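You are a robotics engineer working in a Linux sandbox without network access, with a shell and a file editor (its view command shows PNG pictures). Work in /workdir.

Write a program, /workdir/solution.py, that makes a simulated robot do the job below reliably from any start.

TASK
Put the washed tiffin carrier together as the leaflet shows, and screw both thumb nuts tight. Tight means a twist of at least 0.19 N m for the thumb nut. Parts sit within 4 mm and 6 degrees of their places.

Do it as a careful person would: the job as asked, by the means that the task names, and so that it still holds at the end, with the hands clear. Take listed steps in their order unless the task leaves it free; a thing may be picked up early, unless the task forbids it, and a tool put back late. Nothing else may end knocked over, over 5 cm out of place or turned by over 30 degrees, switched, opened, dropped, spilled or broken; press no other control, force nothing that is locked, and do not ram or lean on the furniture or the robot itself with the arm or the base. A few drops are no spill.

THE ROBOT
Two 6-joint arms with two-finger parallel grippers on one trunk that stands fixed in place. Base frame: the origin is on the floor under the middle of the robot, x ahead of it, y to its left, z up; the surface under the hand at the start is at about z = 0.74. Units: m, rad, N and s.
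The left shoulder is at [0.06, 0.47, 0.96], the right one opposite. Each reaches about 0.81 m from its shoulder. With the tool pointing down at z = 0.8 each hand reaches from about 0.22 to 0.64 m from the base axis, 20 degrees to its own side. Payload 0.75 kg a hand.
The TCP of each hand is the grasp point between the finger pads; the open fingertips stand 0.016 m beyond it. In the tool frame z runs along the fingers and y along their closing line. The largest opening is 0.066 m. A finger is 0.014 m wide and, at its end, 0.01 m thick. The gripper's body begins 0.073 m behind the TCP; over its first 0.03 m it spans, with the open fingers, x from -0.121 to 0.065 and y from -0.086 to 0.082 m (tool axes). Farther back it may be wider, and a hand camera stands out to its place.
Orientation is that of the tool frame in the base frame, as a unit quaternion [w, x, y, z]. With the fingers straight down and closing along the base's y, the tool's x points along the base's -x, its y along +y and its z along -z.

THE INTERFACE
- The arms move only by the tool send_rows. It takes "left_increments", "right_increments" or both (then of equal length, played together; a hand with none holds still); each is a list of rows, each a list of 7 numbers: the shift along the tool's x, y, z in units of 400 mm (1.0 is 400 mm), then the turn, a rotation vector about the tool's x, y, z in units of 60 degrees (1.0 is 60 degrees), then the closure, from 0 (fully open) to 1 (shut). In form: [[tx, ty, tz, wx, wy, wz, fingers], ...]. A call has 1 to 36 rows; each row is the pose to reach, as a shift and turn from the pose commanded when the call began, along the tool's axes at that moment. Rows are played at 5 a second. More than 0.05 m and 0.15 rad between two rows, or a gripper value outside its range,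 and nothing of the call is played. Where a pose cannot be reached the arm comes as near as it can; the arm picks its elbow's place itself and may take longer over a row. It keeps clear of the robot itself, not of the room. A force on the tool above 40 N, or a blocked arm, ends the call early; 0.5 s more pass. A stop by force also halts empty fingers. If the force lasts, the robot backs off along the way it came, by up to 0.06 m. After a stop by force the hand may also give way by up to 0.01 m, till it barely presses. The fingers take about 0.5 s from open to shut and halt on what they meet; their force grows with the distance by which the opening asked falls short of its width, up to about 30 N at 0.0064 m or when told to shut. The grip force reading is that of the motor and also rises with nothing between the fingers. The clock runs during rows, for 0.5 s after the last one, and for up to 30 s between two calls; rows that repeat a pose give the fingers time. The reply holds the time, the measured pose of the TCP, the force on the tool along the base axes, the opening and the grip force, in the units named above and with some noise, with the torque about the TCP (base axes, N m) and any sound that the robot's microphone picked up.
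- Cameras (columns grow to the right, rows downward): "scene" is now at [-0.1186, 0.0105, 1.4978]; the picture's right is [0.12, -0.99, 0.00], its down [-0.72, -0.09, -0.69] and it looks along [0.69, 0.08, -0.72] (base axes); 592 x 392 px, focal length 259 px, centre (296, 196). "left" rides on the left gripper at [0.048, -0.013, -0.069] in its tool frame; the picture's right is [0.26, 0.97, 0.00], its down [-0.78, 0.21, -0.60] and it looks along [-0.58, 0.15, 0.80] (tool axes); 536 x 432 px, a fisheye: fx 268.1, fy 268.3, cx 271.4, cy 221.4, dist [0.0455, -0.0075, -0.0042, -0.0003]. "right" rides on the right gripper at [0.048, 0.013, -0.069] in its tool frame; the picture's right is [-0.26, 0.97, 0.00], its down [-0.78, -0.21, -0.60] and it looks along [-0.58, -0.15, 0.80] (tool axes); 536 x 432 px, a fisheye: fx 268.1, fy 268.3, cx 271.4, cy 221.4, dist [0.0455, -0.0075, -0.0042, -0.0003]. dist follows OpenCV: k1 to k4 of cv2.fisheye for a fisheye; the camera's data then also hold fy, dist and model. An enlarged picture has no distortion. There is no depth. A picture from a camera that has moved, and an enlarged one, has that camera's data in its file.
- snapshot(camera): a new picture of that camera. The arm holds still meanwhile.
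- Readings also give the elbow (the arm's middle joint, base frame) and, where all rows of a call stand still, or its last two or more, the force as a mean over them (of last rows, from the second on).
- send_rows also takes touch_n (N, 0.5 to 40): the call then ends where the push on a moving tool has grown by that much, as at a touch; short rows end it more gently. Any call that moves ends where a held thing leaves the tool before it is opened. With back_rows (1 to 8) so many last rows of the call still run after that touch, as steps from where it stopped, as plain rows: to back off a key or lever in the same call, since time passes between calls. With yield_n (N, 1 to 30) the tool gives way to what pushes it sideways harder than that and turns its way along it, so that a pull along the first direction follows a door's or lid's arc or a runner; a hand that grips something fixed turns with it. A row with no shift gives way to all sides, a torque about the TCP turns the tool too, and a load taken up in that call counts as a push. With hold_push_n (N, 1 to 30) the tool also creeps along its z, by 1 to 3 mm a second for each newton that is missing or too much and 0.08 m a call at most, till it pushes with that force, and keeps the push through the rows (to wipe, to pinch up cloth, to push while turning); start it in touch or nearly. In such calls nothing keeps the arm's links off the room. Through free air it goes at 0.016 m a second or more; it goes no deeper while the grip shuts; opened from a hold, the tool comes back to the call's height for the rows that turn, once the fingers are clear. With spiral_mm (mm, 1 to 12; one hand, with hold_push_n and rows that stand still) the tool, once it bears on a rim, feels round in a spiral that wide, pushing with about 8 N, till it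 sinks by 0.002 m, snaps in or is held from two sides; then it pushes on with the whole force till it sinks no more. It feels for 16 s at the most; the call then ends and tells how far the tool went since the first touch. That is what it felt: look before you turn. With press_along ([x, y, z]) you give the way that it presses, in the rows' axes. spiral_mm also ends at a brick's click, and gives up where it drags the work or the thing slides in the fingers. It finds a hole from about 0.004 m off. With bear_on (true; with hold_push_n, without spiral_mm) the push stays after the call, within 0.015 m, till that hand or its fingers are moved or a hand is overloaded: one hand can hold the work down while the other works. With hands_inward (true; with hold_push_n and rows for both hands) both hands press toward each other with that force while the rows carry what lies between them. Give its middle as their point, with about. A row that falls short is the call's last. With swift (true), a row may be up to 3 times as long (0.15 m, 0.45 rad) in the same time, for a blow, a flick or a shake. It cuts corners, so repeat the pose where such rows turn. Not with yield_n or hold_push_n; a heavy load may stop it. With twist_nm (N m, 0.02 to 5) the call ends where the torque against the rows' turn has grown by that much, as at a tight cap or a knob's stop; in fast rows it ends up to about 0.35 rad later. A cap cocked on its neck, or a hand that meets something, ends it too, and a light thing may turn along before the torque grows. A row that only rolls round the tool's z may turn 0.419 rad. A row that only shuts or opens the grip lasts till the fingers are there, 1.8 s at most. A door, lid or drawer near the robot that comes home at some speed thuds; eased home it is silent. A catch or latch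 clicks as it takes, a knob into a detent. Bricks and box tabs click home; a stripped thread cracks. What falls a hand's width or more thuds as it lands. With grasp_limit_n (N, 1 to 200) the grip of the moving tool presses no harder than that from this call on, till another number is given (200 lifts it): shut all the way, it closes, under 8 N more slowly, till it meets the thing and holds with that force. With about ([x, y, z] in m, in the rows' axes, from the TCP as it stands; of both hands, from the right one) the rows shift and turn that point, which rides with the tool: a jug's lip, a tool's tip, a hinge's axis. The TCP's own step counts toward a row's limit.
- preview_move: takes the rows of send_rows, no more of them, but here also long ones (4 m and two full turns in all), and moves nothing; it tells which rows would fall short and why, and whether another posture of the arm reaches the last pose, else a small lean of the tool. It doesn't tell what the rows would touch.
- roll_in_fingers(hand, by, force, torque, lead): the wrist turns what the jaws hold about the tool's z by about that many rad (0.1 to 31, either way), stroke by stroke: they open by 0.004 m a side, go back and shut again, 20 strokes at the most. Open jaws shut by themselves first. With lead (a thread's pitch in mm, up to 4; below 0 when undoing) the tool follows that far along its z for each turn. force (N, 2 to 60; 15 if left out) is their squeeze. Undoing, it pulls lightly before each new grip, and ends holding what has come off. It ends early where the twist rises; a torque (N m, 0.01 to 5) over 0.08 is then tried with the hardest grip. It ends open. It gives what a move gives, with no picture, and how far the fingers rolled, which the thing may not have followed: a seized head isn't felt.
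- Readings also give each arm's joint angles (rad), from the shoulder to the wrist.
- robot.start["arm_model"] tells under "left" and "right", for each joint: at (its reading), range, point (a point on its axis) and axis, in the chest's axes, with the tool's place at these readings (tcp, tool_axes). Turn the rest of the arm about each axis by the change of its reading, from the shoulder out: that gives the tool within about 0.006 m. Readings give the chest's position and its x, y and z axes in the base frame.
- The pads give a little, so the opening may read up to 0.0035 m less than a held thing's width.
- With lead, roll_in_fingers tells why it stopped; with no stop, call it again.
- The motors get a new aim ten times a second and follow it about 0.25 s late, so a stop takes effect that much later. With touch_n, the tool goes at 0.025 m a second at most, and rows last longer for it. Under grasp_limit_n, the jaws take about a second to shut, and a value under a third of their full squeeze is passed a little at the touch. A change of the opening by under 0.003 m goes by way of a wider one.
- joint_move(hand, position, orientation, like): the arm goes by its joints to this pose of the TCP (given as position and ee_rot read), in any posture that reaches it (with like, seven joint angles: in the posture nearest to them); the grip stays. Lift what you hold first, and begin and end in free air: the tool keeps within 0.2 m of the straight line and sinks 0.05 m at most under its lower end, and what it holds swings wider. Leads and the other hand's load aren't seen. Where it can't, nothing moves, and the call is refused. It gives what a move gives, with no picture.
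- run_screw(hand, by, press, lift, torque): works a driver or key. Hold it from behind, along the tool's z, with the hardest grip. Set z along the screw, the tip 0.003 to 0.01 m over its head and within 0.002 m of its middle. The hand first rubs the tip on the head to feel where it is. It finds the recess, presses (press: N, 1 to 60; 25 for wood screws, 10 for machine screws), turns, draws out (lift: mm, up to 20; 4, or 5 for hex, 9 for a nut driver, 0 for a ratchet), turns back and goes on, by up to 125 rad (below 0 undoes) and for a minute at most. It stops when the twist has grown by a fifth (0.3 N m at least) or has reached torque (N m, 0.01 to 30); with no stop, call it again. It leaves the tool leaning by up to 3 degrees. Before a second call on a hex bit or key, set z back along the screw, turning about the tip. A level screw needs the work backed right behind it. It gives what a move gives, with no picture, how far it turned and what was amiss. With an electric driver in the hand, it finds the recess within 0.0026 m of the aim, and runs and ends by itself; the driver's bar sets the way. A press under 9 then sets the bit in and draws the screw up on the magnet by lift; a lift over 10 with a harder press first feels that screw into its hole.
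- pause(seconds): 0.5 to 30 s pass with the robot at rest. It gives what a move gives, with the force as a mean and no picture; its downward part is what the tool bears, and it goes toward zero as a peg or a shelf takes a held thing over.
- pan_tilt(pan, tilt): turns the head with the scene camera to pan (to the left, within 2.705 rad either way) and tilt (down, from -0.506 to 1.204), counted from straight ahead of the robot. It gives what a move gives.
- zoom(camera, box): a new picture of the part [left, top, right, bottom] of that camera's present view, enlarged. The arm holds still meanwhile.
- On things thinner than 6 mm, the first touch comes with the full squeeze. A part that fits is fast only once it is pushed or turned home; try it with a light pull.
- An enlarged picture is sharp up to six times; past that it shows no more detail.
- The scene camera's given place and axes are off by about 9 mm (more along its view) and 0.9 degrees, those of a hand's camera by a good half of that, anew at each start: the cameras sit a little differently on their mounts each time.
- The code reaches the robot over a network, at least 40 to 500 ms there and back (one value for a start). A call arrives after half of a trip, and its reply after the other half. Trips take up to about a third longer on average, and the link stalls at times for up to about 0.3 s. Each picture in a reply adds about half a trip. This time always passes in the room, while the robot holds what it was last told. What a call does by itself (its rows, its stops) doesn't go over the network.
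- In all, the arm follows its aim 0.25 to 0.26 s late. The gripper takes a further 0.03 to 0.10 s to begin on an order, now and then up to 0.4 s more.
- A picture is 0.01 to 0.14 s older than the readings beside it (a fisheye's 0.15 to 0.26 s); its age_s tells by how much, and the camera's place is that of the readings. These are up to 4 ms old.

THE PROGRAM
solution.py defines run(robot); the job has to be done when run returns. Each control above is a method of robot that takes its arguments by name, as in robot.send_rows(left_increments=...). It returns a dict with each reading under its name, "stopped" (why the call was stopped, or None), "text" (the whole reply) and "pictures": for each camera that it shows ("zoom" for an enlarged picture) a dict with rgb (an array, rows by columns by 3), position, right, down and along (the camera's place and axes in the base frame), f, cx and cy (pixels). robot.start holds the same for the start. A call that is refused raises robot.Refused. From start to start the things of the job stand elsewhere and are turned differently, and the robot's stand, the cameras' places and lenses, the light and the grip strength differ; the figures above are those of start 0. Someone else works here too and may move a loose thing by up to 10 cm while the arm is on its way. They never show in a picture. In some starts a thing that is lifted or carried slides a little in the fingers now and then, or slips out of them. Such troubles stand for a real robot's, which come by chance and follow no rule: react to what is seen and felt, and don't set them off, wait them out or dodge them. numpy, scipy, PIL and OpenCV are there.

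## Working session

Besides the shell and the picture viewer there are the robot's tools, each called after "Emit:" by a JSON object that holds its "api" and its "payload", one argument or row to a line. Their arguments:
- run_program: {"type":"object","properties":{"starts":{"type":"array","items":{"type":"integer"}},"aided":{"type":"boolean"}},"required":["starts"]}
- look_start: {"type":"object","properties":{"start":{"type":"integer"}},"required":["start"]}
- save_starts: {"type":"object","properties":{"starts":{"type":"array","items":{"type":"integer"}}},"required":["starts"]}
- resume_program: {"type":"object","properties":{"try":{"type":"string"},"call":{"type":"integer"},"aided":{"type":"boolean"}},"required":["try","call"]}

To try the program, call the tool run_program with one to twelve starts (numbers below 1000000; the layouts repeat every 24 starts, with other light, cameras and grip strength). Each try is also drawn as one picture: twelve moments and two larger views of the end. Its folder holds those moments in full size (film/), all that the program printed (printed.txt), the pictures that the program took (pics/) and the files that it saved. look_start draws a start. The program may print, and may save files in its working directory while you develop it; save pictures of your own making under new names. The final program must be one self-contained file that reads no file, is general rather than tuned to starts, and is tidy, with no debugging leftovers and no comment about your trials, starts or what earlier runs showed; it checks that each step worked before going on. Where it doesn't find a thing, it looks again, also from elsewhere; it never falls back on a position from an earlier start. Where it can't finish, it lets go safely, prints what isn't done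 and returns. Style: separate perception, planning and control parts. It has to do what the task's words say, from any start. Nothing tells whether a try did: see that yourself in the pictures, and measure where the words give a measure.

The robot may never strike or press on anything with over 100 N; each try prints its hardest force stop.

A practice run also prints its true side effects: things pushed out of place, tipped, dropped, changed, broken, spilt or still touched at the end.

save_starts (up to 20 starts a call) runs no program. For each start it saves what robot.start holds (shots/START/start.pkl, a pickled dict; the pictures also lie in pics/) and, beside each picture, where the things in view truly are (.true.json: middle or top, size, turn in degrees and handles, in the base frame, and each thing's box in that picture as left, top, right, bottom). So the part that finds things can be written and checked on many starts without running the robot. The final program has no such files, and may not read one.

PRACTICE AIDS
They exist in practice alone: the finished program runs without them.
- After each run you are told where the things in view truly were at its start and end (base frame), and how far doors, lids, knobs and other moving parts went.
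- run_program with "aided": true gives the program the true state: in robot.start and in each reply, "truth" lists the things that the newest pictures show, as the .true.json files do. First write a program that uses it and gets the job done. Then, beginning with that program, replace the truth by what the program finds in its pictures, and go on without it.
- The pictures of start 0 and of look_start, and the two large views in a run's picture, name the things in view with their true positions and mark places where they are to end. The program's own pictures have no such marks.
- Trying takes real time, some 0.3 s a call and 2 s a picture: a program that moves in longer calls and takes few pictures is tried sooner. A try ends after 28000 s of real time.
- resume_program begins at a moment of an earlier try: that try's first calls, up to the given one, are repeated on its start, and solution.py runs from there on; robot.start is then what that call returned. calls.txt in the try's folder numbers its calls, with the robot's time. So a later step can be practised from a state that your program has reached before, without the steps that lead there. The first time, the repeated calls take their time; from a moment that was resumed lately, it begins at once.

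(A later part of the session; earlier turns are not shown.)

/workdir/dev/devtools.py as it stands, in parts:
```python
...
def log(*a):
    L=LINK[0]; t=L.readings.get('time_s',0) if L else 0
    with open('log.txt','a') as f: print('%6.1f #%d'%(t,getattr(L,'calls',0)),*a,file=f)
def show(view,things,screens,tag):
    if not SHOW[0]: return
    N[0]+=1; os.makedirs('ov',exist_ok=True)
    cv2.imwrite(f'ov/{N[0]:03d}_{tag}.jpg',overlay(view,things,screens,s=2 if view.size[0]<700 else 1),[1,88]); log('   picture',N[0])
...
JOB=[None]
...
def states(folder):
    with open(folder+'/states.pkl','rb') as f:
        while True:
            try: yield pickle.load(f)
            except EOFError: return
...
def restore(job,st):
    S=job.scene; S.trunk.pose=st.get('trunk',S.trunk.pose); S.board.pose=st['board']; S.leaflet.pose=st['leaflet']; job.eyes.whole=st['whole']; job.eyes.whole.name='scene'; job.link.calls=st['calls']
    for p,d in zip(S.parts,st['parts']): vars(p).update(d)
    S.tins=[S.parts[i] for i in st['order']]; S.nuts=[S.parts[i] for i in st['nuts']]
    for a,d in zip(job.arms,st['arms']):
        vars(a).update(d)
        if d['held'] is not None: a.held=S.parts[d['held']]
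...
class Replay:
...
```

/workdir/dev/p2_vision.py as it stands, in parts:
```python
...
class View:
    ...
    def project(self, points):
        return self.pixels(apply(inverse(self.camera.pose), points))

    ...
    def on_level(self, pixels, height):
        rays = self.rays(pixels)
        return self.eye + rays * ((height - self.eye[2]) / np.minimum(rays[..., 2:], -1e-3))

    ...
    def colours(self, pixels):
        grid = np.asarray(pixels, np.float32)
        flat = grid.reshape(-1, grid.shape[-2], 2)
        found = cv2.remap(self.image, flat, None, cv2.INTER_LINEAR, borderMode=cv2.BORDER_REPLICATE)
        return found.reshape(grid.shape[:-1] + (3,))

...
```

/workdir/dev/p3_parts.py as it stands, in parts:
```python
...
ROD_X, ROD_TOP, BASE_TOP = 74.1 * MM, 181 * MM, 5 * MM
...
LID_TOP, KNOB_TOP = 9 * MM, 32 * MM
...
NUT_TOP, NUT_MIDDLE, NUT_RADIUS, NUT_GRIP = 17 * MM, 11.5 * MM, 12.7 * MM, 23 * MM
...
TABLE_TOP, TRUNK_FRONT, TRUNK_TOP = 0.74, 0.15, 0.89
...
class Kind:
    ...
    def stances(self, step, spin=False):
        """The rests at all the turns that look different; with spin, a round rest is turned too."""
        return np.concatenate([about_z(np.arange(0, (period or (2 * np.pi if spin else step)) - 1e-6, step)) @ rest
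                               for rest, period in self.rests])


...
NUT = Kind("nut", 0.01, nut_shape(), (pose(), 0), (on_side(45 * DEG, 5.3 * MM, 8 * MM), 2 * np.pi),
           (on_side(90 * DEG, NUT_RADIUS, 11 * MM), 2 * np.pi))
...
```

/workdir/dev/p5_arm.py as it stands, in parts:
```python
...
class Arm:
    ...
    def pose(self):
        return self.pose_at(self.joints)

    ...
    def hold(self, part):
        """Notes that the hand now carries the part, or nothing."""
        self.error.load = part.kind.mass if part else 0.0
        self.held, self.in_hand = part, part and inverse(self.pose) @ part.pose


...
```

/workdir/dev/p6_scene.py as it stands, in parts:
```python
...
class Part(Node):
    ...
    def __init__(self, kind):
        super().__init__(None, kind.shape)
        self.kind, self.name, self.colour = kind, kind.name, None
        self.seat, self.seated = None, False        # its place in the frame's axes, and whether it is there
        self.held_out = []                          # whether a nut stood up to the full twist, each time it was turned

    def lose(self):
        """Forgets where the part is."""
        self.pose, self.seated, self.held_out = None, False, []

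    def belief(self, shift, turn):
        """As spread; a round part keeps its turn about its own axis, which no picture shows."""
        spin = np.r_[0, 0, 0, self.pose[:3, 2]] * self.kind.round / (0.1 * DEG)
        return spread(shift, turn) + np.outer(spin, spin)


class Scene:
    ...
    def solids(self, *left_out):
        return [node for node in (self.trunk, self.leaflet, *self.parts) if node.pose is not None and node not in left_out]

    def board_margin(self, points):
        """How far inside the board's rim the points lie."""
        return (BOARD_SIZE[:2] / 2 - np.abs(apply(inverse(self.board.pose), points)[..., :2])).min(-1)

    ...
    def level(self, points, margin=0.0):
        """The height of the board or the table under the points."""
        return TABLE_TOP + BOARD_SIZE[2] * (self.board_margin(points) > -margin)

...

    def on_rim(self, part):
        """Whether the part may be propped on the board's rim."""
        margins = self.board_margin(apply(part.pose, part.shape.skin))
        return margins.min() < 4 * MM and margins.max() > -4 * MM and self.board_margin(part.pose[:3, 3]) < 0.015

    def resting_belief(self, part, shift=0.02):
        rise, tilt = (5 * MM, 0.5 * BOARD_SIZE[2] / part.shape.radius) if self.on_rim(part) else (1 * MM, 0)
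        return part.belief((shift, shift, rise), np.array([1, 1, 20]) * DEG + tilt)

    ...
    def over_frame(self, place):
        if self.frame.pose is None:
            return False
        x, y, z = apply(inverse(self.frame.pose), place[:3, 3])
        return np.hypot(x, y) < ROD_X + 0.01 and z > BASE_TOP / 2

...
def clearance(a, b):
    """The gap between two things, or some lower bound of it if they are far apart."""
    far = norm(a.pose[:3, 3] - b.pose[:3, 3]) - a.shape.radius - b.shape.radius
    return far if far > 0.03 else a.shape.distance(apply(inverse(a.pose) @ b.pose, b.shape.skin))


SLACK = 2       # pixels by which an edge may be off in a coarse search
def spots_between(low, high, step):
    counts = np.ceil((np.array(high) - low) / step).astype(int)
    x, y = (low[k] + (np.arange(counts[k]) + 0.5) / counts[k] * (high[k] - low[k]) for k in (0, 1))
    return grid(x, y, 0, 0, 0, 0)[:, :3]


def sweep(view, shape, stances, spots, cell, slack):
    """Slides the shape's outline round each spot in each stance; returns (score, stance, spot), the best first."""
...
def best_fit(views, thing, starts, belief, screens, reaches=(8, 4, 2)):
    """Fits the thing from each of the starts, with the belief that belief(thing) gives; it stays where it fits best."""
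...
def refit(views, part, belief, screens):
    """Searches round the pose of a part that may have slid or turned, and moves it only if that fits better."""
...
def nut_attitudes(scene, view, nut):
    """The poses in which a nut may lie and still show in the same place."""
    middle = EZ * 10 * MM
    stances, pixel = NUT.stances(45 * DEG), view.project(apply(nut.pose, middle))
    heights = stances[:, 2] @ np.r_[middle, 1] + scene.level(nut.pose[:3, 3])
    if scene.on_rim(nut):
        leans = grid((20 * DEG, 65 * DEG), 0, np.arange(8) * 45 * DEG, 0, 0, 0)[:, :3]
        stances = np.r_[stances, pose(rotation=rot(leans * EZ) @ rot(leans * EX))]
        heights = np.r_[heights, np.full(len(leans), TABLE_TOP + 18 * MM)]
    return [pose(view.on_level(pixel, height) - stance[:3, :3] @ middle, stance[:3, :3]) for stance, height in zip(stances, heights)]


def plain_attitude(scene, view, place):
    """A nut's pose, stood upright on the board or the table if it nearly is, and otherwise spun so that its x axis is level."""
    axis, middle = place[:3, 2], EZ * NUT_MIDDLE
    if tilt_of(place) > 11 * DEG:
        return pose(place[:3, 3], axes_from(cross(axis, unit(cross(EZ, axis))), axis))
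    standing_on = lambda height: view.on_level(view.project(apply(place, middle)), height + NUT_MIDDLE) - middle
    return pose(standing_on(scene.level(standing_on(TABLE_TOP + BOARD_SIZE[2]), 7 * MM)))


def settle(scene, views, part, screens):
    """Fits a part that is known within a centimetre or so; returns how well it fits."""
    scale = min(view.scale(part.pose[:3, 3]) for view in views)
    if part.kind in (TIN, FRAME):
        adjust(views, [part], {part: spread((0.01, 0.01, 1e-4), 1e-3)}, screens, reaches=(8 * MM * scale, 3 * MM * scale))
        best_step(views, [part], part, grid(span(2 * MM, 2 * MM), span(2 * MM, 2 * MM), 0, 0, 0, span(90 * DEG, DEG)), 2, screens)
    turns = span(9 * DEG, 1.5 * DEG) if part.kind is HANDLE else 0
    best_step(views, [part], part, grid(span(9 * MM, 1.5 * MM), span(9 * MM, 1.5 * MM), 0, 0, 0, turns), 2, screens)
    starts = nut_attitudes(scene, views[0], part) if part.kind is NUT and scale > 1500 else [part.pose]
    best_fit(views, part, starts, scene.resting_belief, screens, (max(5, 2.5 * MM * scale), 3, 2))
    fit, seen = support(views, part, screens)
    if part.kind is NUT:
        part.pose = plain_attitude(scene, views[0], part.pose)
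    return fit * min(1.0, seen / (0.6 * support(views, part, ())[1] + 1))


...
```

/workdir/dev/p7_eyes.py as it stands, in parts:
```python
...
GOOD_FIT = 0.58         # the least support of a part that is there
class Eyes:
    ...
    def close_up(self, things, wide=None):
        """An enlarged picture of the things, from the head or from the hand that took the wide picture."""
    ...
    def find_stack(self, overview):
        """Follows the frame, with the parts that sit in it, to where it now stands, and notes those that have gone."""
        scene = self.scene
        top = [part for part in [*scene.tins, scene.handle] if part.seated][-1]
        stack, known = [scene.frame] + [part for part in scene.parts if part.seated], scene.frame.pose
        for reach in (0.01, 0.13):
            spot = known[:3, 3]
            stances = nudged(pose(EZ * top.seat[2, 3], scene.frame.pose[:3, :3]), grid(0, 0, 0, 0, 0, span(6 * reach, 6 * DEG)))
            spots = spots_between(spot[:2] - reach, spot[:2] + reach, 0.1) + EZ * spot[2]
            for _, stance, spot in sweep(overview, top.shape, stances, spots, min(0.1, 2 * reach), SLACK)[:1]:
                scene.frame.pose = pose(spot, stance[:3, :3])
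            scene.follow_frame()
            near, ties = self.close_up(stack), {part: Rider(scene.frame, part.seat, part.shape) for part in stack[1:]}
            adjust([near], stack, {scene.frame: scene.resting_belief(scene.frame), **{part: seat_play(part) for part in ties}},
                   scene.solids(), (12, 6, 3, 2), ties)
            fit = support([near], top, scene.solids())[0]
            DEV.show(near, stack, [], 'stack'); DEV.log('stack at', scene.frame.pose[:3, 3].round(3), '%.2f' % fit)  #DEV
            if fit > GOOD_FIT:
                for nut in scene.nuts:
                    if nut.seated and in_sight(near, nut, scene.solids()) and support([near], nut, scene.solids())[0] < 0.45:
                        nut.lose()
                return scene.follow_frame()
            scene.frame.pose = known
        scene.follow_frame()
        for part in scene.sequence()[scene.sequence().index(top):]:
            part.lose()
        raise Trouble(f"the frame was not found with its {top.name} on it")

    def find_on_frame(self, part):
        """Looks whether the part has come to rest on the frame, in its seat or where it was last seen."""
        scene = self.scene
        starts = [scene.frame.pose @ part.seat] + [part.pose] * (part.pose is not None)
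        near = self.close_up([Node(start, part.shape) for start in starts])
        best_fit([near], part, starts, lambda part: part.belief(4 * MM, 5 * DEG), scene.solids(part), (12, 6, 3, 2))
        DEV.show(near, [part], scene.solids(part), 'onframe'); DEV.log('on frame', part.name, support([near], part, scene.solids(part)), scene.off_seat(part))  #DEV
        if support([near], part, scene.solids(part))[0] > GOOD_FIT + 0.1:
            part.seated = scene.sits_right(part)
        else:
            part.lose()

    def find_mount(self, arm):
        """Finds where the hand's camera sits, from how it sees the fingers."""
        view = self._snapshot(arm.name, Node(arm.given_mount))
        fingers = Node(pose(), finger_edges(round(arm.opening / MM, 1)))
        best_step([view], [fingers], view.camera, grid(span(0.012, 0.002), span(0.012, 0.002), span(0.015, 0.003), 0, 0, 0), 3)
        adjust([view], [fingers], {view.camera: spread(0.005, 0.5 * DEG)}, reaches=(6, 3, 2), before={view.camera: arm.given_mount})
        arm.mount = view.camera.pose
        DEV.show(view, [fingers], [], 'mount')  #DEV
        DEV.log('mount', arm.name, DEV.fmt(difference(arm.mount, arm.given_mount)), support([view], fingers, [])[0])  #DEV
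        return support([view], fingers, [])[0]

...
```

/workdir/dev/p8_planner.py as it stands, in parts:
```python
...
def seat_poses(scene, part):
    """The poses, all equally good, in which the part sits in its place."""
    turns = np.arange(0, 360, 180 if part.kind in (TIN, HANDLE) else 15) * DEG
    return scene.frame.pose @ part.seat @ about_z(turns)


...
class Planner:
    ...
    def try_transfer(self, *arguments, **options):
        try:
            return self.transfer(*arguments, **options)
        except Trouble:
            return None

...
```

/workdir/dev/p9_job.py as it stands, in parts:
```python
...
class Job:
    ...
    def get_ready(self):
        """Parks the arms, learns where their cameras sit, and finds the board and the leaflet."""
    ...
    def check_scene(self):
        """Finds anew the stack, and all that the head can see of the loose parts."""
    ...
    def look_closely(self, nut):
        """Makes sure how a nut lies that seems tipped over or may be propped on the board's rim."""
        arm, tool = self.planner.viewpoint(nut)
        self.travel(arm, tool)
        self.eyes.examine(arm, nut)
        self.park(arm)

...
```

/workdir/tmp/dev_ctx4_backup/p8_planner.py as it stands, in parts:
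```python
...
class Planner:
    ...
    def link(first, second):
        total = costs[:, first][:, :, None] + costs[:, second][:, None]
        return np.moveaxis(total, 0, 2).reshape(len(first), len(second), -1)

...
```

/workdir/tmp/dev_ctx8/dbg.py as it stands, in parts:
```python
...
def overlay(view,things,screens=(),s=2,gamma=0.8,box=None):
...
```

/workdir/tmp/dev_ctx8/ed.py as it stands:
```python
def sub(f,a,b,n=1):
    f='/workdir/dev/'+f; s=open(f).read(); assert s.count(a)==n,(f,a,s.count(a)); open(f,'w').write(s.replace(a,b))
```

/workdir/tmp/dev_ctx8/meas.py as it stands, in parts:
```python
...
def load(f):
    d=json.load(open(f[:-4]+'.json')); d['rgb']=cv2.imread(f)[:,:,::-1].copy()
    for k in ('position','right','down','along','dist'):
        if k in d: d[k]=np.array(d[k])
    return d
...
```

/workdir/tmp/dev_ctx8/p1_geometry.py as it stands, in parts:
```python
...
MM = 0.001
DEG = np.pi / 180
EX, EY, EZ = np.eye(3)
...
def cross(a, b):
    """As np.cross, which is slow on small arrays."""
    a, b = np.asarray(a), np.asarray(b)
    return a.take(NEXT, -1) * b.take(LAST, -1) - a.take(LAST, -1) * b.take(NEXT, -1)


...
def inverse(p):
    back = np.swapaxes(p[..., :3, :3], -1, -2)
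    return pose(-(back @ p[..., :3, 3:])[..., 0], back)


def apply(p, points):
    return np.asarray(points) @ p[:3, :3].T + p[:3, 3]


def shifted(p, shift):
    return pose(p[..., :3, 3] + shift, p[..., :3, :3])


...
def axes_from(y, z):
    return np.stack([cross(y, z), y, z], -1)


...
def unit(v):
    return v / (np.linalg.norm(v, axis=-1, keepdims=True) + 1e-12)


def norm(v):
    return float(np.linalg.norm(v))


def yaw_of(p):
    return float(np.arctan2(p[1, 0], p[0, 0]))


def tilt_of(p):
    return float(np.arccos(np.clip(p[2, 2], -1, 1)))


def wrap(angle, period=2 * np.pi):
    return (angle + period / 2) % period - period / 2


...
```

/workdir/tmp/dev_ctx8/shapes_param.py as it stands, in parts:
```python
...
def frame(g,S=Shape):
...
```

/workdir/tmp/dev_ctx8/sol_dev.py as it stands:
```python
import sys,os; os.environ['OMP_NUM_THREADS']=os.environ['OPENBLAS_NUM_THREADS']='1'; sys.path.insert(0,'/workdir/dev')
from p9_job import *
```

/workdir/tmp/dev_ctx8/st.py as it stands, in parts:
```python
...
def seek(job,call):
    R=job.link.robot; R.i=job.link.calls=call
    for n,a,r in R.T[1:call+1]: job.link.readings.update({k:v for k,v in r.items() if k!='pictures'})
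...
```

```bash
cd /workdir/dev; cat devtools.py; cat t_yaw.py
```

```text
import os,cv2,numpy as np,time,pickle
from dbg import overlay,fmt
N=[0]; LINK=[None]; SHOW=[True]
def log(*a):
    L=LINK[0]; t=L.readings.get('time_s',0) if L else 0
    with open('log.txt','a') as f: print('%6.1f #%d'%(t,getattr(L,'calls',0)),*a,file=f)
def show(view,things,screens,tag):
    if not SHOW[0]: return
    N[0]+=1; os.makedirs('ov',exist_ok=True)
    cv2.imwrite(f'ov/{N[0]:03d}_{tag}.jpg',overlay(view,things,screens,s=2 if view.size[0]<700 else 1),[1,88]); log('   picture',N[0])
def truth(name,zmin=0,near=None):
    L=LINK[0]
    for t in L.readings.get('truth',[]) or []:
        if name in t['name'] and t['centre'][2]>zmin and (near is None or np.linalg.norm(near[:3,3]-t['centre'])<(0.12 if name=='frame' else 0.055)): log('   truth',t['name'],t['centre'],t.get('yaw'),t.get('tilt'),t.get('foot_top_z'))
TROUBLES=[0,7]
def troubled():
    TROUBLES[0]+=1
    if TROUBLES[0]>=TROUBLES[1]: raise End('too many troubles')
def state(job):
    S=job.scene
    return dict(parts=[{k:v for k,v in vars(p).items() if k not in('kind','shape')} for p in S.parts],order=[S.parts.index(t) for t in S.tins],board=S.board.pose,trunk=S.trunk.pose,leaflet=S.leaflet.pose,whole=job.eyes.whole,nuts=[S.parts.index(t) for t in S.nuts],
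        arms=[{k:(S.parts.index(v) if k=='held' and v else v) for k,v in vars(a).items() if k!='link'} for a in job.arms],calls=job.link.calls,readings={k:v for k,v in job.link.readings.items() if k in('arm_model','chest position','pictures')})
JOB=[None]
def dump(tag,**info):
    """Appends the state before a perception step to states.pkl."""
    job=JOB[0]
    if job is None or not SHOW[0]: return
    st=state(job); st['whole']=job.eyes.whole.camera.pose; st['readings']=None; S=job.scene
    ix=lambda v:[ix(x) for x in v] if isinstance(v,(list,tuple)) else S.parts.index(v) if any(v is p for p in S.parts) else job.arms.index(v) if any(v is a for a in job.arms) else v
    with open('states.pkl','ab') as f: pickle.dump((tag,job.link.calls,{k:ix(v) for k,v in info.items()},st),f)
def states(folder):
    with open(folder+'/states.pkl','rb') as f:
        while True:
            try: yield pickle.load(f)
            except EOFError: return
def checkpoint(job):
    job.eyes.whole._maps={}
def restore(job,st):
    S=job.scene; S.trunk.pose=st.get('trunk',S.trunk.pose); S.board.pose=st['board']; S.leaflet.pose=st['leaflet']; job.eyes.whole=st['whole']; job.eyes.whole.name='scene'; job.link.calls=st['calls']
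    for p,d in zip(S.parts,st['parts']): vars(p).update(d)
    S.tins=[S.parts[i] for i in st['order']]; S.nuts=[S.parts[i] for i in st['nuts']]
    for a,d in zip(job.arms,st['arms']):
        vars(a).update(d)
        if d['held'] is not None: a.held=S.parts[d['held']]
class Recorder:
    """Wraps the robot and writes every reply to tape.pkl."""
    def __init__(s,robot):
        s.robot=robot; s.Refused=robot.Refused; s.start=robot.start; s.f=open('tape.pkl','wb'); s.put('start',{},robot.start)
    def put(s,name,args,r):
        r=dict(r); r['pictures']={k:dict(p,rgb=cv2.imencode('.png',np.asarray(p['rgb']))[1]) for k,p in (r.get('pictures') or {}).items()}
        pickle.dump((name,args,r),s.f); s.f.flush()
    def __getattr__(s,name):
        def call(**a):
            r=getattr(s.robot,name)(**a); s.put(name,a,r); return r
        return call
def tape(folder):
    out=[]
    with open(folder+'/tape.pkl','rb') as f:
        while True:
            try: out.append(pickle.load(f))
            except EOFError: return out
def unpack(r): return dict(r,pictures={k:dict(p,rgb=cv2.imdecode(p['rgb'],1)) for k,p in r['pictures'].items()})
class End(BaseException): pass
class Replay:
    class Refused(Exception): pass
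    def __init__(s,folder,first=0,last=10**9):
        s.T=tape(folder); s.start=dict(unpack(s.T[0][2])); s.i=first; s.last=min(last,len(s.T)-1)
        for n,a,r in s.T[1:first+1]: s.start.update({k:v for k,v in r.items() if k!='pictures'})
    def __getattr__(s,name):
        def call(**a):
            s.i+=1
            if s.i>s.last: raise End('end of tape')
            n,_,r=s.T[s.i]
            if n!=name: raise End(f'tape has {n} at {s.i}, asked {name}')
            return unpack(r)
        return call
def resume(Job,robot,folder,call,first=None):
    st=pickle.load(open(f'/workdir/runs/{folder}/state{call}.pkl','rb')); R=Recorder(robot)
    now=dict(robot.start); R.start=dict(now,**{k:v for k,v in Replay('/workdir/runs/'+(first or folder)).start.items()})
    job=Job(R); job.link.readings.update(now); restore(job,st); return job
PROBE=[True]
def probe(G):
    """Undoes each nut in small steps and logs the twist."""
    job=JOB[0]
    if not PROBE[0] or job.left_undone() or not job.link.robot.start.get('truth'): return
    log('===== probe')
    for nut,other in (job.scene.nuts,job.scene.nuts[::-1]):
        arm,steadier=job.planner.arm_for(nut),job.planner.arm_for(other)
        job.travel(arm,G['backed_off'](job.planner.nut_tool(nut),G['OVER_NUT'])); job.reach_nut(steadier,other,G['STEADY_LEAN']); steadier.grip(0,grasp_limit_n=8); job.reach_nut(arm,nut)
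        S=G['Strokes'](arm); L=G['LOOSE']
        tw=lambda steps:S.play(steps) or arm.twist
        f=np.mean([tw([(s,0,L) for s in ss]) for ss in ((0.5,1,0.5,0.5),(0,0),(-0.5,-0.5))])
        for k in range(2):
            S.play([(s,0,L) for s in (-0.35,0.35,1,1)]+[(1,0,0)]*2); out=[]
            for s in (0.7,0.4,0,-0.5,-1):
                t=tw([(s,0,0)]*2)-f
                y=[u['yaw'] for u in job.link.readings['truth'] if 'nut' in u['name'] and np.linalg.norm(arm.pose[:3,3]-u['centre'])<0.05]
                out.append('%.2f@%s'%(t,y and int(y[0])))
            log('undo',arm.name,k,'f %.2f'%f,' '.join(out)); S.play([(-1,0,L)]*2)
        S.play([(s,0,L) for s in (-0.5,0,0)]); job.release(arm); job.release(steadier)
def stroke(arm,number,before,place,tag):
    r=arm.link.readings; y=[u['yaw'] for u in r.get('truth') or [] if 'nut' in u['name'] and np.linalg.norm(arm.pose[:3,3]-u['centre'])<0.05]
    other='left' if arm.name=='right' else 'right'
    log('stroke',arm.name,number,tag,(r['stopped'] or '')[11:16],'rolled %.0f'%np.degrees(arm.joints[5]-before),'twist %.2f'%arm.twist,'aside %.1f'%(np.linalg.norm(arm.reading[:2,3]-place)*1000),'w %.1f other %.1f'%(arm.opening*1000,r[other+'_gripper_width']*1000),'yaw',y)
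"""Replays the observe steps of put_on for tins; prints the yaw error against the truth."""
import os; os.environ['OMP_NUM_THREADS']=os.environ['OPENBLAS_NUM_THREADS']='1'
import sys,time,pickle; from p9_job import *; from dbg import fmt,overlay
from st import seek
DEV.SHOW[0]=False; DEV.log=lambda *a:None
def cases(run,calls=None,kind=TIN):
    os.makedirs('/workdir/tmp/st',exist_ok=True); os.chdir('/workdir/tmp/st'); R=DEV.Replay('/workdir/runs/'+run); job=Job(R); DEV.JOB[0]=None
    first=sorted((int(f[5:-4]),f) for f in os.listdir('/workdir/runs/'+run) if f.startswith('state') and f[5].isdigit())[0][1]
    whole=pickle.load(open(f'/workdir/runs/{run}/{first}','rb'))['whole']
    for tag,call,info,st in DEV.states('/workdir/runs/'+run):
        if len(info['arms'])<2 or len(info['focus'])<2 or (calls and call+4 not in calls): continue
        part=job.scene.parts[info['focus'][0]]
        if part.kind is not kind or st['arms'][info['arms'][0]]['held'] is None: continue
        whole.camera.pose=st['whole']; st['whole']=whole; DEV.restore(job,st); seek(job,call)
        yield job,call+4,[job.arms[k] for k in info['arms']],[job.scene.parts[k] for k in info['focus']]
def true_yaw(job,name='food tin'):
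    tr=job.link.readings['truth']; fr=[t for t in tr if t['name']=='carrier frame'][0]
    p=max([t for t in tr if t['name']==name and np.hypot(*np.subtract(t['centre'],fr['centre'])[:2])<0.03],key=lambda t:t['centre'][2])
    return (p['yaw']-fr['yaw']+90)%180-90
if __name__=='__main__':
    V=[]; DEV.show=lambda v,*a:V.append(v); tiles=[]
    for job,call,arms,focus in cases(sys.argv[1],list(map(int,sys.argv[2:]))):
        V.clear(); job.eyes.observe(arms,focus,head=True); t=focus[0]
        print(call,'%.1f'%(wrap(yaw_of(inverse(focus[1].pose)@t.pose),np.pi)/DEG),true_yaw(job))
        row=[]
        for v in (V[0],V[2],V[3]):
            for k in (1,-1):
                p=apply(t.pose,(k*ROD_X,0,0.043)); c=v.project(p); h=0.016*v.scale(p); s=130/h
                M=np.array([[s,0,130-s*c[0]],[0,s,130-s*c[1]]]); im=cv2.warpAffine(np.clip(v.rgb,0,255).astype('uint8')[...,::-1].copy(),M,(260,260),flags=cv2.INTER_CUBIC)
                for q in Outline(v,t,job.scene.solids(),gap=1.5).pixels: cv2.circle(im,tuple(int(x) for x in (q-c)*s+130),1,(0,0,255),-1)
                row.append(im)
        tiles.append(np.hstack(row))
    cv2.imwrite('/workdir/tmp/m.png',np.vstack(tiles))
```

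```bash
cd /workdir/dev; cp p6_scene.py ../tmp/p6_pre_lid.py; cp p7_eyes.py ../tmp/p7_pre_lid.py; grep -n "on_rim\|plain_attitude" p*.py t_*.py; python - <<'E'
from ed import sub
sub('p6_scene.py','''        self.held_out = []                          # whether''','''        self.origin = None                          # where on the table it was last picked up
        self.held_out = []                          # whether''')
sub('p6_scene.py','''    def on_rim(self, part):
        """Whether the part may be propped on the board's rim."""
        margins = self.board_margin(apply(part.pose, part.shape.skin))
        return margins.min() < 4 * MM and margins.max() > -4 * MM and self.board_margin(part.pose[:3, 3]) < 0.015
''','''    def on_lid(self, part):
        """Whether the part is a nut that lies on top of the stack, off the rods."""
        if part.kind is not NUT or not self.lid.seated or not self.over_frame(part.pose):
            return False
        x, y, _ = apply(inverse(self.frame.pose), part.pose[:3, 3])
        return np.hypot(abs(x) - ROD_X, y) > 6 * MM

    def propped(self, part):
        """Whether the part may be propped on the board's rim or on the handle's foot."""
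        margins = self.board_margin(apply(part.pose, part.shape.skin))
        on_rim = margins.min() < 4 * MM and margins.max() > -4 * MM and self.board_margin(part.pose[:3, 3]) < 0.015
        return on_rim or self.on_lid(part)
''')
sub('p6_scene.py','if self.on_rim(part) else','if self.propped(part) else')
sub('p6_scene.py','''    heights = stances[:, 2] @ np.r_[middle, 1] + scene.level(nut.pose[:3, 3])
    if scene.on_rim(nut):''','''    level, lowest = (scene.lid.pose[2, 3] + LID_TOP,) * 2 if scene.on_lid(nut) else (scene.level(nut.pose[:3, 3]), TABLE_TOP)
    heights = stances[:, 2] @ np.r_[middle, 1] + level
    if scene.propped(nut):''')
sub('p6_scene.py','np.full(len(leans), TABLE_TOP + 18 * MM)]','np.full(len(leans), lowest + 18 * MM)]')
sub('p6_scene.py','''def plain_attitude(scene, view, place):''','''def plain_attitude(scene, view, nut):''')
sub('p6_scene.py','''    axis, middle = place[:3, 2], EZ * NUT_MIDDLE
    if tilt_of(place) > 11 * DEG:
        return pose(place[:3, 3], axes_from(cross(axis, unit(cross(EZ, axis))), axis))
    standing_on = lambda height: view.on_level(view.project(apply(place, middle)), height + NUT_MIDDLE) - middle
''','''    axis, middle = nut.pose[:3, 2], EZ * NUT_MIDDLE
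    if tilt_of(nut.pose) > 11 * DEG:
        return pose(nut.pose[:3, 3], axes_from(cross(axis, unit(cross(EZ, axis))), axis))
    if scene.on_lid(nut):
        return pose(nut.pose[:3, 3])
    standing_on = lambda height: view.on_level(view.project(apply(nut.pose, middle)), height + NUT_MIDDLE) - middle
''')
sub('p6_scene.py','plain_attitude(scene, views[0], part.pose)','plain_attitude(scene, views[0], part)')
sub('p9_job.py','''        for nut in scene.nuts:
            if nut.pose is not None and not nut.seated and (tilt_of(nut.pose) > 0 or scene.on_rim(nut)):''','''        for nut in scene.nuts:
            if nut.pose is None and scene.lid.seated:
                eyes.find_on_lid(nut)
            if nut.pose is not None and not nut.seated and (tilt_of(nut.pose) > 0 or scene.propped(nut)):''')
sub('p9_job.py','''seems tipped over or may be propped on the board's rim."""''','''seems tipped over or may be propped up."""''')
sub('p7_eyes.py','''        best_fit([near], part, starts, lambda part: part.belief(4 * MM, 5 * DEG), scene.solids(part), (12, 6, 3, 2))
''','''        for part.pose in starts[:]:
            refit([near], part, part.belief(8 * MM, 6 * DEG), scene.solids(part))
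            starts.append(part.pose)
        best_fit([near], part, starts, lambda part: part.belief(4 * MM, 5 * DEG), scene.solids(part), (12, 6, 3, 2))
''')
sub('p7_eyes.py','''    def find_mount(self, arm):''','''    def find_on_lid(self, nut):
        """Looks whether the nut has fallen on to the top of the stack."""
        scene, top = self.scene, apply(self.scene.lid.pose, EZ * LID_TOP)
        near, spots = self.close_up([scene.lid]), spots_between(top[:2] - 0.08, top[:2] + 0.08, 0.04) + EZ * top[2]
        tried, fits = [], [(GOOD_FIT, None)]
        for _, stance, spot in sweep(near, NUT.mark, NUT.stances(45 * DEG), spots, 0.04, 2 * SLACK):
            nut.pose = shifted(stance, spot)
            if len(tried) < 4 and scene.on_lid(nut) and all(norm(spot - other) > 0.015 for other in tried):
                tried.append(spot)
                fit = settle(scene, [near], nut, scene.solids(nut))
                DEV.log('on lid', round(fit, 2), apply(inverse(scene.frame.pose), nut.pose[:3, 3]).round(3), round(tilt_of(nut.pose) / DEG), [round(clearance(other, nut) * 1000) for other in scene.solids(nut)]); DEV.show(near, [nut], scene.solids(nut), 'onlid')  #DEV
                if scene.on_lid(nut) and all(clearance(other, nut) > -5 * MM for other in scene.solids(nut)):
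                    fits.append((fit, nut.pose))
        nut.pose = max(fits, key=lambda entry: entry[0])[1]

    def find_mount(self, arm):''')
E
cat > t_top.py <<'E'
import os; os.environ['OMP_NUM_THREADS']=os.environ['OPENBLAS_NUM_THREADS']='1'
import sys,time,pickle; from p9_job import *; from dbg import fmt,overlay
from st import seek
DEV.SHOW[0]=False; DEV.log=print
np.set_printoptions(linewidth=200,suppress=True,precision=3)
def before(run,call):
    os.makedirs('/workdir/tmp/st',exist_ok=True); os.chdir('/workdir/tmp/st'); R=DEV.Replay('/workdir/runs/'+run); job=Job(R); DEV.JOB[0]=None
    first=sorted((int(f[5:-4]),f) for f in os.listdir('/workdir/runs/'+run) if f.startswith('state') and f[5].isdigit())[0][1]
    whole=pickle.load(open(f'/workdir/runs/{run}/{first}','rb'))['whole']
    st=[s for s in DEV.states('/workdir/runs/'+run) if s[1]<call][-1][3]
    whole.camera.pose=st['whole']; st['whole']=whole; DEV.restore(job,st); seek(job,call-1); job.ready=True
    return job
if __name__=='__main__':
    ims=[]; DEV.show=lambda v,t,s,tag:ims.append(cv2.resize(overlay(v,t,s,s=1),(390,258)))
    for run,call,k in (('038_start46',341,None),('038_start100',700,None)):
        job=before(run,call); S=job.scene
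        for a in job.arms: a.hold(None)
        nut=[n for n in S.nuts if not n.seated and n.pose is not None and S.over_frame(n.pose)][0]; nut.lose()
        t=time.process_time(); job.eyes.find_on_lid(nut); print(run,nut.pose is not None and apply(nut.pose,EZ*0.0085),time.process_time()-t)
        print([ (u['centre'],u.get('tilt')) for u in job.link.readings['truth'] if 'nut' in u['name']])
        if nut.pose is not None:
            tr=job.planner.try_transfer(nut,seat_poses(S,nut),seats=True); print(tr and (tr.arm.name,tr.seats,tr.cost))
    job=before('038_start100',218); S=job.scene
    for a in job.arms: a.hold(None)
    t=time.process_time(); job.eyes.find_on_frame(S.tins[1]); print(time.process_time()-t)
    ims+=[ims[0]*0]*(-len(ims)%4)
    cv2.imwrite('/workdir/tmp/m.png',np.vstack([np.hstack(ims[k:k+4]) for k in range(0,len(ims),4)]))
E
python t_top.py
```

```text
p6_scene.py:94:    def on_rim(self, part):
p6_scene.py:100:        rise, tilt = (5 * MM, 0.5 * BOARD_SIZE[2] / part.shape.radius) if self.on_rim(part) else (1 * MM, 0)
p6_scene.py:204:    if scene.on_rim(nut):
p6_scene.py:211:def plain_attitude(scene, view, place):
p6_scene.py:232:        part.pose = plain_attitude(scene, views[0], part.pose)
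p9_job.py:189:            if nut.pose is not None and not nut.seated and (tilt_of(nut.pose) > 0 or scene.on_rim(nut)):
t_nuts.py:11:        out.append('%s tilt %d/%d rim %d'%(((c-T['centre'])*1000).round(),tilt_of(n.pose)/DEG,T['tilt'],S.on_rim(n)))
on lid 0.6 [ 0.002 -0.01   0.162] 19 [226, 105, 45, 2, 52, -9, 57, 20, 197]
on lid 0.69 [ 0.062 -0.007  0.179] 109 [219, 101, 72, 3, 53, -1, -2, -1, 240]
on lid 0.71 [0.042 0.007 0.175] 92 [214, 116, 63, 4, 54, -1, 29, -1, 220]
on lid 0.59 [ 0.023 -0.044  0.17 ] 47 [271, 73, 60, 7, 57, 1, 56, 26, 232]
038_start46 [0.388 0.052 0.927] 3.768650736
[([0.269, -0.099, 0.758], 0), ([0.384, 0.08, 0.93], 26)]
   plan nut [(0, 0, 0, 90), (0, 7, 90, 18)] [5.12, 0.99, 1.02, 1.18] 531
   plan nut [(0, 2, 0, 84), (0, 13, 84, 70), (0, 104, 70, 1)] [5.93, 1.24, 0.73, 0.35, 0.33, 0.17] 2414
('left', False, np.float64(8.302981350145444))
on lid 0.82 [-0.064 -0.005  0.165] 23 [232, 111, 4, 54, 59, -1, 0, -1, 97]
on lid 0.46 [ 0.009 -0.009  0.167] 65 [236, 118, 0, 50, 50, -8, 60, 23, 50]
on lid 0.67 [0.072 0.014 0.174] 80 [233, 158, 8, 55, 72, 5, -1, -1, -5]
on lid 0.32 [-0.017 -0.048  0.169] 44 [285, 80, 6, 56, 59, 1, 64, 30, 61]
038_start100 [ 0.397 -0.038  0.925] 1.9582940919999992
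[([0.391, -0.043, 0.93], 27), ([0.4, 0.091, 0.929], 0)]
   plan nut [(1, 9, 0, 7)] [1.02, 1.0] 301
('right', True, np.float64(2.025227197391506))
on frame tin (0.8073853016803278, 817) (array([0.003, 0.002, 0.087]), 0.036879014519448416)
1.7417994840000013
```

View /workdir/tmp/m.png

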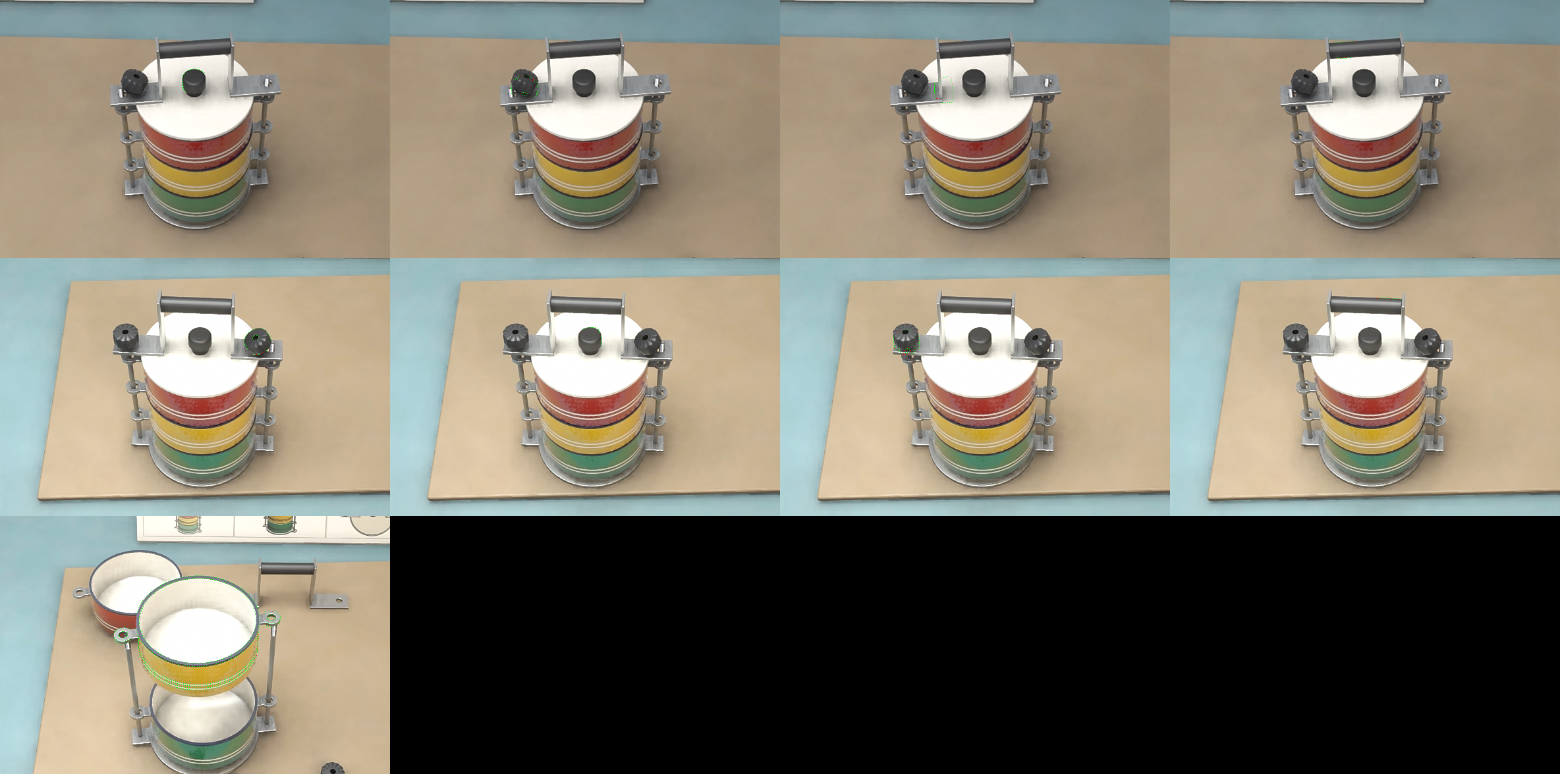

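```bash
cd /workdir/dev; python - <<'E'
from ed import sub
sub('p7_eyes.py','''        tried, fits = [], [(GOOD_FIT, None)]
        for _, stance, spot in sweep(near, NUT.mark, NUT.stances(45 * DEG), spots, 0.04, 2 * SLACK):
            nut.pose = shifted(stance, spot)
            if len(tried) < 4 and scene.on_lid(nut) and all(norm(spot - other) > 0.015 for other in tried):''','''        is_dark = lambda: near.colours(near.project(apply(nut.pose, EZ[None] * NUT_MIDDLE))).mean() < 0.7 * near.rgb.mean()
        tried, fits = [], [(GOOD_FIT, None)]
        for _, stance, spot in sweep(near, NUT.mark, NUT.stances(45 * DEG), spots, 0.04, 2 * SLACK):
            nut.pose = shifted(stance, spot)
            if len(tried) < 4 and scene.on_lid(nut) and is_dark() and all(norm(spot - other) > 0.015 for other in tried):''')
sub('p7_eyes.py','''                if scene.on_lid(nut) and all(clearance(other, nut) > -5 * MM for other in scene.solids(nut)):''','''                if scene.on_lid(nut) and is_dark() and all(clearance(other, nut) > -4 * MM for other in scene.solids(nut)):''')
E
python t_top.py; cat t_survey.py; cat tp.sh
```

```text
on lid 0.6 [ 0.002 -0.01   0.162] 19 [226, 105, 45, 2, 52, -9, 57, 20, 197]
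on lid 0.69 [ 0.062 -0.007  0.179] 109 [219, 101, 72, 3, 53, -1, -2, -1, 240]
on lid 0.67 [0.067 0.028 0.17 ] 43 [198, 129, 68, 8, 57, 3, 7, 1, 224]
on lid 0.68 [0.044 0.001 0.174] 88 [213, 109, 62, 4, 54, -1, 16, -1, 223]
038_start46 [0.392 0.081 0.928] 4.053827787
[([0.269, -0.099, 0.758], 0), ([0.384, 0.08, 0.93], 26)]
None
on lid 0.82 [-0.064 -0.005  0.165] 23 [232, 111, 4, 54, 59, -1, 0, -1, 97]
on lid 0.46 [ 0.009 -0.009  0.167] 65 [236, 118, 0, 50, 50, -8, 60, 23, 50]
on lid 0.67 [0.072 0.014 0.174] 80 [233, 158, 8, 55, 72, 5, -1, -1, -5]
on lid 0.6 [0.074 0.009 0.179] 95 [220, 156, 9, 32, 76, 5, 6, 0, -3]
038_start100 [ 0.397 -0.038  0.925] 1.6171527870000002
[([0.391, -0.043, 0.93], 27), ([0.4, 0.091, 0.929], 0)]
   plan nut [(1, 9, 0, 7)] [1.02, 1.0] 301
('right', True, np.float64(2.025227197391506))
on frame tin (0.8073853016803278, 817) (array([0.003, 0.002, 0.087]), 0.036879014519448416)
1.894319286
import sys,time,io,contextlib,re; from fake import *; from p7_eyes import *; from dbg import *
NAMES={'carrier frame':FRAME,'food tin':TIN,'tin lid':LID,'carrying handle':HANDLE,'thumb nut':NUT}
HALF={FRAME:.0905,TIN:.0275,LID:.016,HANDLE:.036,NUT:.0085}
for s in map(int,sys.argv[1:]):
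    R=Fake(s); L=Link(R); S=Scene(); E=Eyes(L,S,[]); t=time.time()
    E.face_table(); ov=E.overview(); f=E.find_furniture(ov); t1=time.time()
    buf=io.StringIO()
    with contextlib.redirect_stdout(buf): views=E.search(ov,S.parts,S.work_area(),lambda p:[E.close_up(p)])
    A=[];B=[];N=[];Y=[]
    for p in S.parts:
        if p.pose is None: continue
        c=apply(p.pose,EZ*HALF[p.kind]); T=[t for t in R.D['truth'] if NAMES.get(t['name']) is p.kind]
        if not T: continue
        T=min(T,key=lambda t:norm(c-t['centre'])); A.append(c);B.append(T['centre']);N.append(p.name[0]);Y.append(wrap(yaw_of(p.pose)-T['yaw']*DEG,np.pi) if p.kind in(TIN,FRAME,HANDLE) else 0)
    A=np.array(A);B=np.array(B);k=slice(0,5); a=(A[:,0]+1j*A[:,1]);b=B[:,0]+1j*B[:,1]; r=np.angle(((b[k]-b[k].mean())*np.conj(a[k]-a[k].mean())).sum()); e=((a-a[k].mean())*np.exp(1j*r)+b[k].mean()-b)*1000
    fits=re.findall(r'(\w)\w* sweep (\S+) fit (\S+)',buf.getvalue())
    print(s,'%.2f %ds'%(f,time.time()-t),'miss',[p.name for p in S.parts if p.pose is None],' '.join(f'{n}{abs(x):.0f}/{(z*1000):.0f}/{(y+r)/DEG:.0f}' for n,x,z,y in zip(N,e,A[:,2]-B[:,2],Y)),'|',' '.join(f'{n}{b[2:]}' for n,a,b in fits[4:]),*[x.replace(' ','').replace('0.','') for x in re.findall(r'likely [hn]\w+ (.*)',buf.getvalue())],flush=True)
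    cv2.imwrite(f'/workdir/tmp/sv{s}.png',overlay(ov,[S.board]+S.solids(S.trunk),[S.trunk],s=1))
#!/bin/bash
# tp.sh layouts... : runs t_plan on two cores
export OMP_NUM_THREADS=1 OPENBLAS_NUM_THREADS=1; cd /workdir/dev
printf '%s\n' "$@" | xargs -P 2 -I{} sh -c 'timeout 400 python3 t_plan.py {} 2>&1 | tail -14'
```

```bash
cd /workdir/dev; cat > t_first.py <<'E'
"""Replays the first survey of runs with the present code; prints tin errors against the recorded program's."""
import os; os.environ['OMP_NUM_THREADS']=os.environ['OPENBLAS_NUM_THREADS']='1'
import sys,time,pickle,io,contextlib,re; from p9_job import *
DEV.SHOW[0]=False; DEV.log=lambda *a:None
os.chdir('/workdir/tmp/st')
for run in sys.argv[1:]:
    R=DEV.Replay('/workdir/runs/'+run); job=Job(R); DEV.JOB[0]=None; buf=io.StringIO()
    with contextlib.redirect_stdout(buf):
        try: job.get_ready(); job.check_scene()
        except DEV.End as e: print('END',e)
    tr=[t for t in R.start['truth'] if t['name']=='food tin']; S=job.scene; out=[]
    for t in S.tins:
        if t.pose is None: out.append('miss'); continue
        T=min(tr,key=lambda u:norm(t.pose[:2,3]-u['centre'][:2])); out.append('%.0fmm %.0fdeg'%(norm(t.pose[:2,3]-T['centre'][:2])*1000,wrap(yaw_of(t.pose)-T['yaw']*DEG,np.pi)/DEG))
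    print(run,out,re.findall(r'tin sweep \S+ fit (\S+)',buf.getvalue()),'END' in buf.getvalue(),flush=True)
E
ls -d ../runs/038_* | xargs -n1 basename | xargs -P2 -n6 python t_first.py; cat ../tmp/mock/t2.py | head -30
```

```text
038_start100 ['miss', 'miss', 'miss'] ['0.00', '0.86', '0.00', '0.00', '0.40', '0.00', '0.39', '0.00', '0.00', '0.46'] True
038_start44 ['11mm 0deg', 'miss', 'miss'] ['0.00', '0.00', '0.78', '0.00', '0.00', '0.49', '0.00', '0.23'] True
038_start101 ['18mm -0deg', '16mm -0deg', '16mm -1deg'] ['0.81', '0.81', '0.82', '0.82', '0.82', '0.81'] False
038_start45 ['30mm -1deg', '22mm -1deg', '30mm -1deg'] ['0.82', '0.81', '0.80', '0.82', '0.81', '0.80'] False
038_start103 ['9mm 0deg', 'miss', 'miss'] ['0.00', '0.00', '0.79', '0.00', '0.00', '0.00'] True
038_start104 ['10mm 0deg', 'miss', 'miss'] ['0.80', '0.81', '0.81', '0.80', '0.00', '0.00', '0.00', '0.00'] True
038_start46 ['8mm -0deg', '11mm -0deg', '10mm -0deg'] ['0.81', '0.81', '0.81', '0.81', '0.81', '0.81'] False
038_start106 ['21mm -1deg', '19mm -1deg', '16mm -1deg'] ['0.82', '0.81', '0.81', '0.82', '0.81', '0.81'] False
038_start87 ['3mm -1deg', '5mm -0deg', '4mm -1deg'] ['0.82', '0.81', '0.81', '0.81', '0.81', '0.81'] False
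038_start43 ['18mm 1deg', '12mm 1deg', '7mm 1deg'] ['0.81', '0.81', '0.78', '0.81', '0.81', '0.79'] False
038_start97 ['11mm -1deg', '4mm -1deg', '3mm -1deg'] ['0.82', '0.81', '0.79', '0.82', '0.81', '0.79'] False
038_start98 ['16mm 1deg', '15mm 1deg', '11mm 1deg'] ['0.81', '0.80', '0.79', '0.81', '0.81', '0.79'] False
import sys; sys.path.insert(0,'/workdir/dev')
import mock,p9_job,p8_planner
from p9_job import *
p8_planner.print=lambda *a,**k:None
DEV.checkpoint=lambda j:0
job,M=mock.make(Job,DEV.Recorder,'035_start81',410,count=(5.52,5.52),seat=(6.05,6.05))
work(job); print(job.left_undone(),M.count,M.n,M.t)
DEV.probe(vars(p9_job))
```

```bash
cd /workdir; sed -i 's/^PROBE=\[True\]/PROBE=[False]/' dev/devtools.py; cp dev/sol_dev.py solution.py; cat solution.py; (cd tmp/mock && timeout 300 python t2.py 2>&1 | tail -3); df -h /workdir | tail -1
```

```text
import sys,os; os.environ['OMP_NUM_THREADS']=os.environ['OPENBLAS_NUM_THREADS']='1'; sys.path.insert(0,'/workdir/dev')
import p8_planner,p7_eyes,p6_scene,p2_vision
from p9_job import *
for m in (p8_planner,p7_eyes,p6_scene,p2_vision): m.print=lambda *a,**k:DEV.log(*a)
[] {'left': np.float64(6.154285714285709), 'right': np.float64(6.154285714285709)} 86 207.00000000000045
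/dev/vda        252G   23G   59G  28% /
```

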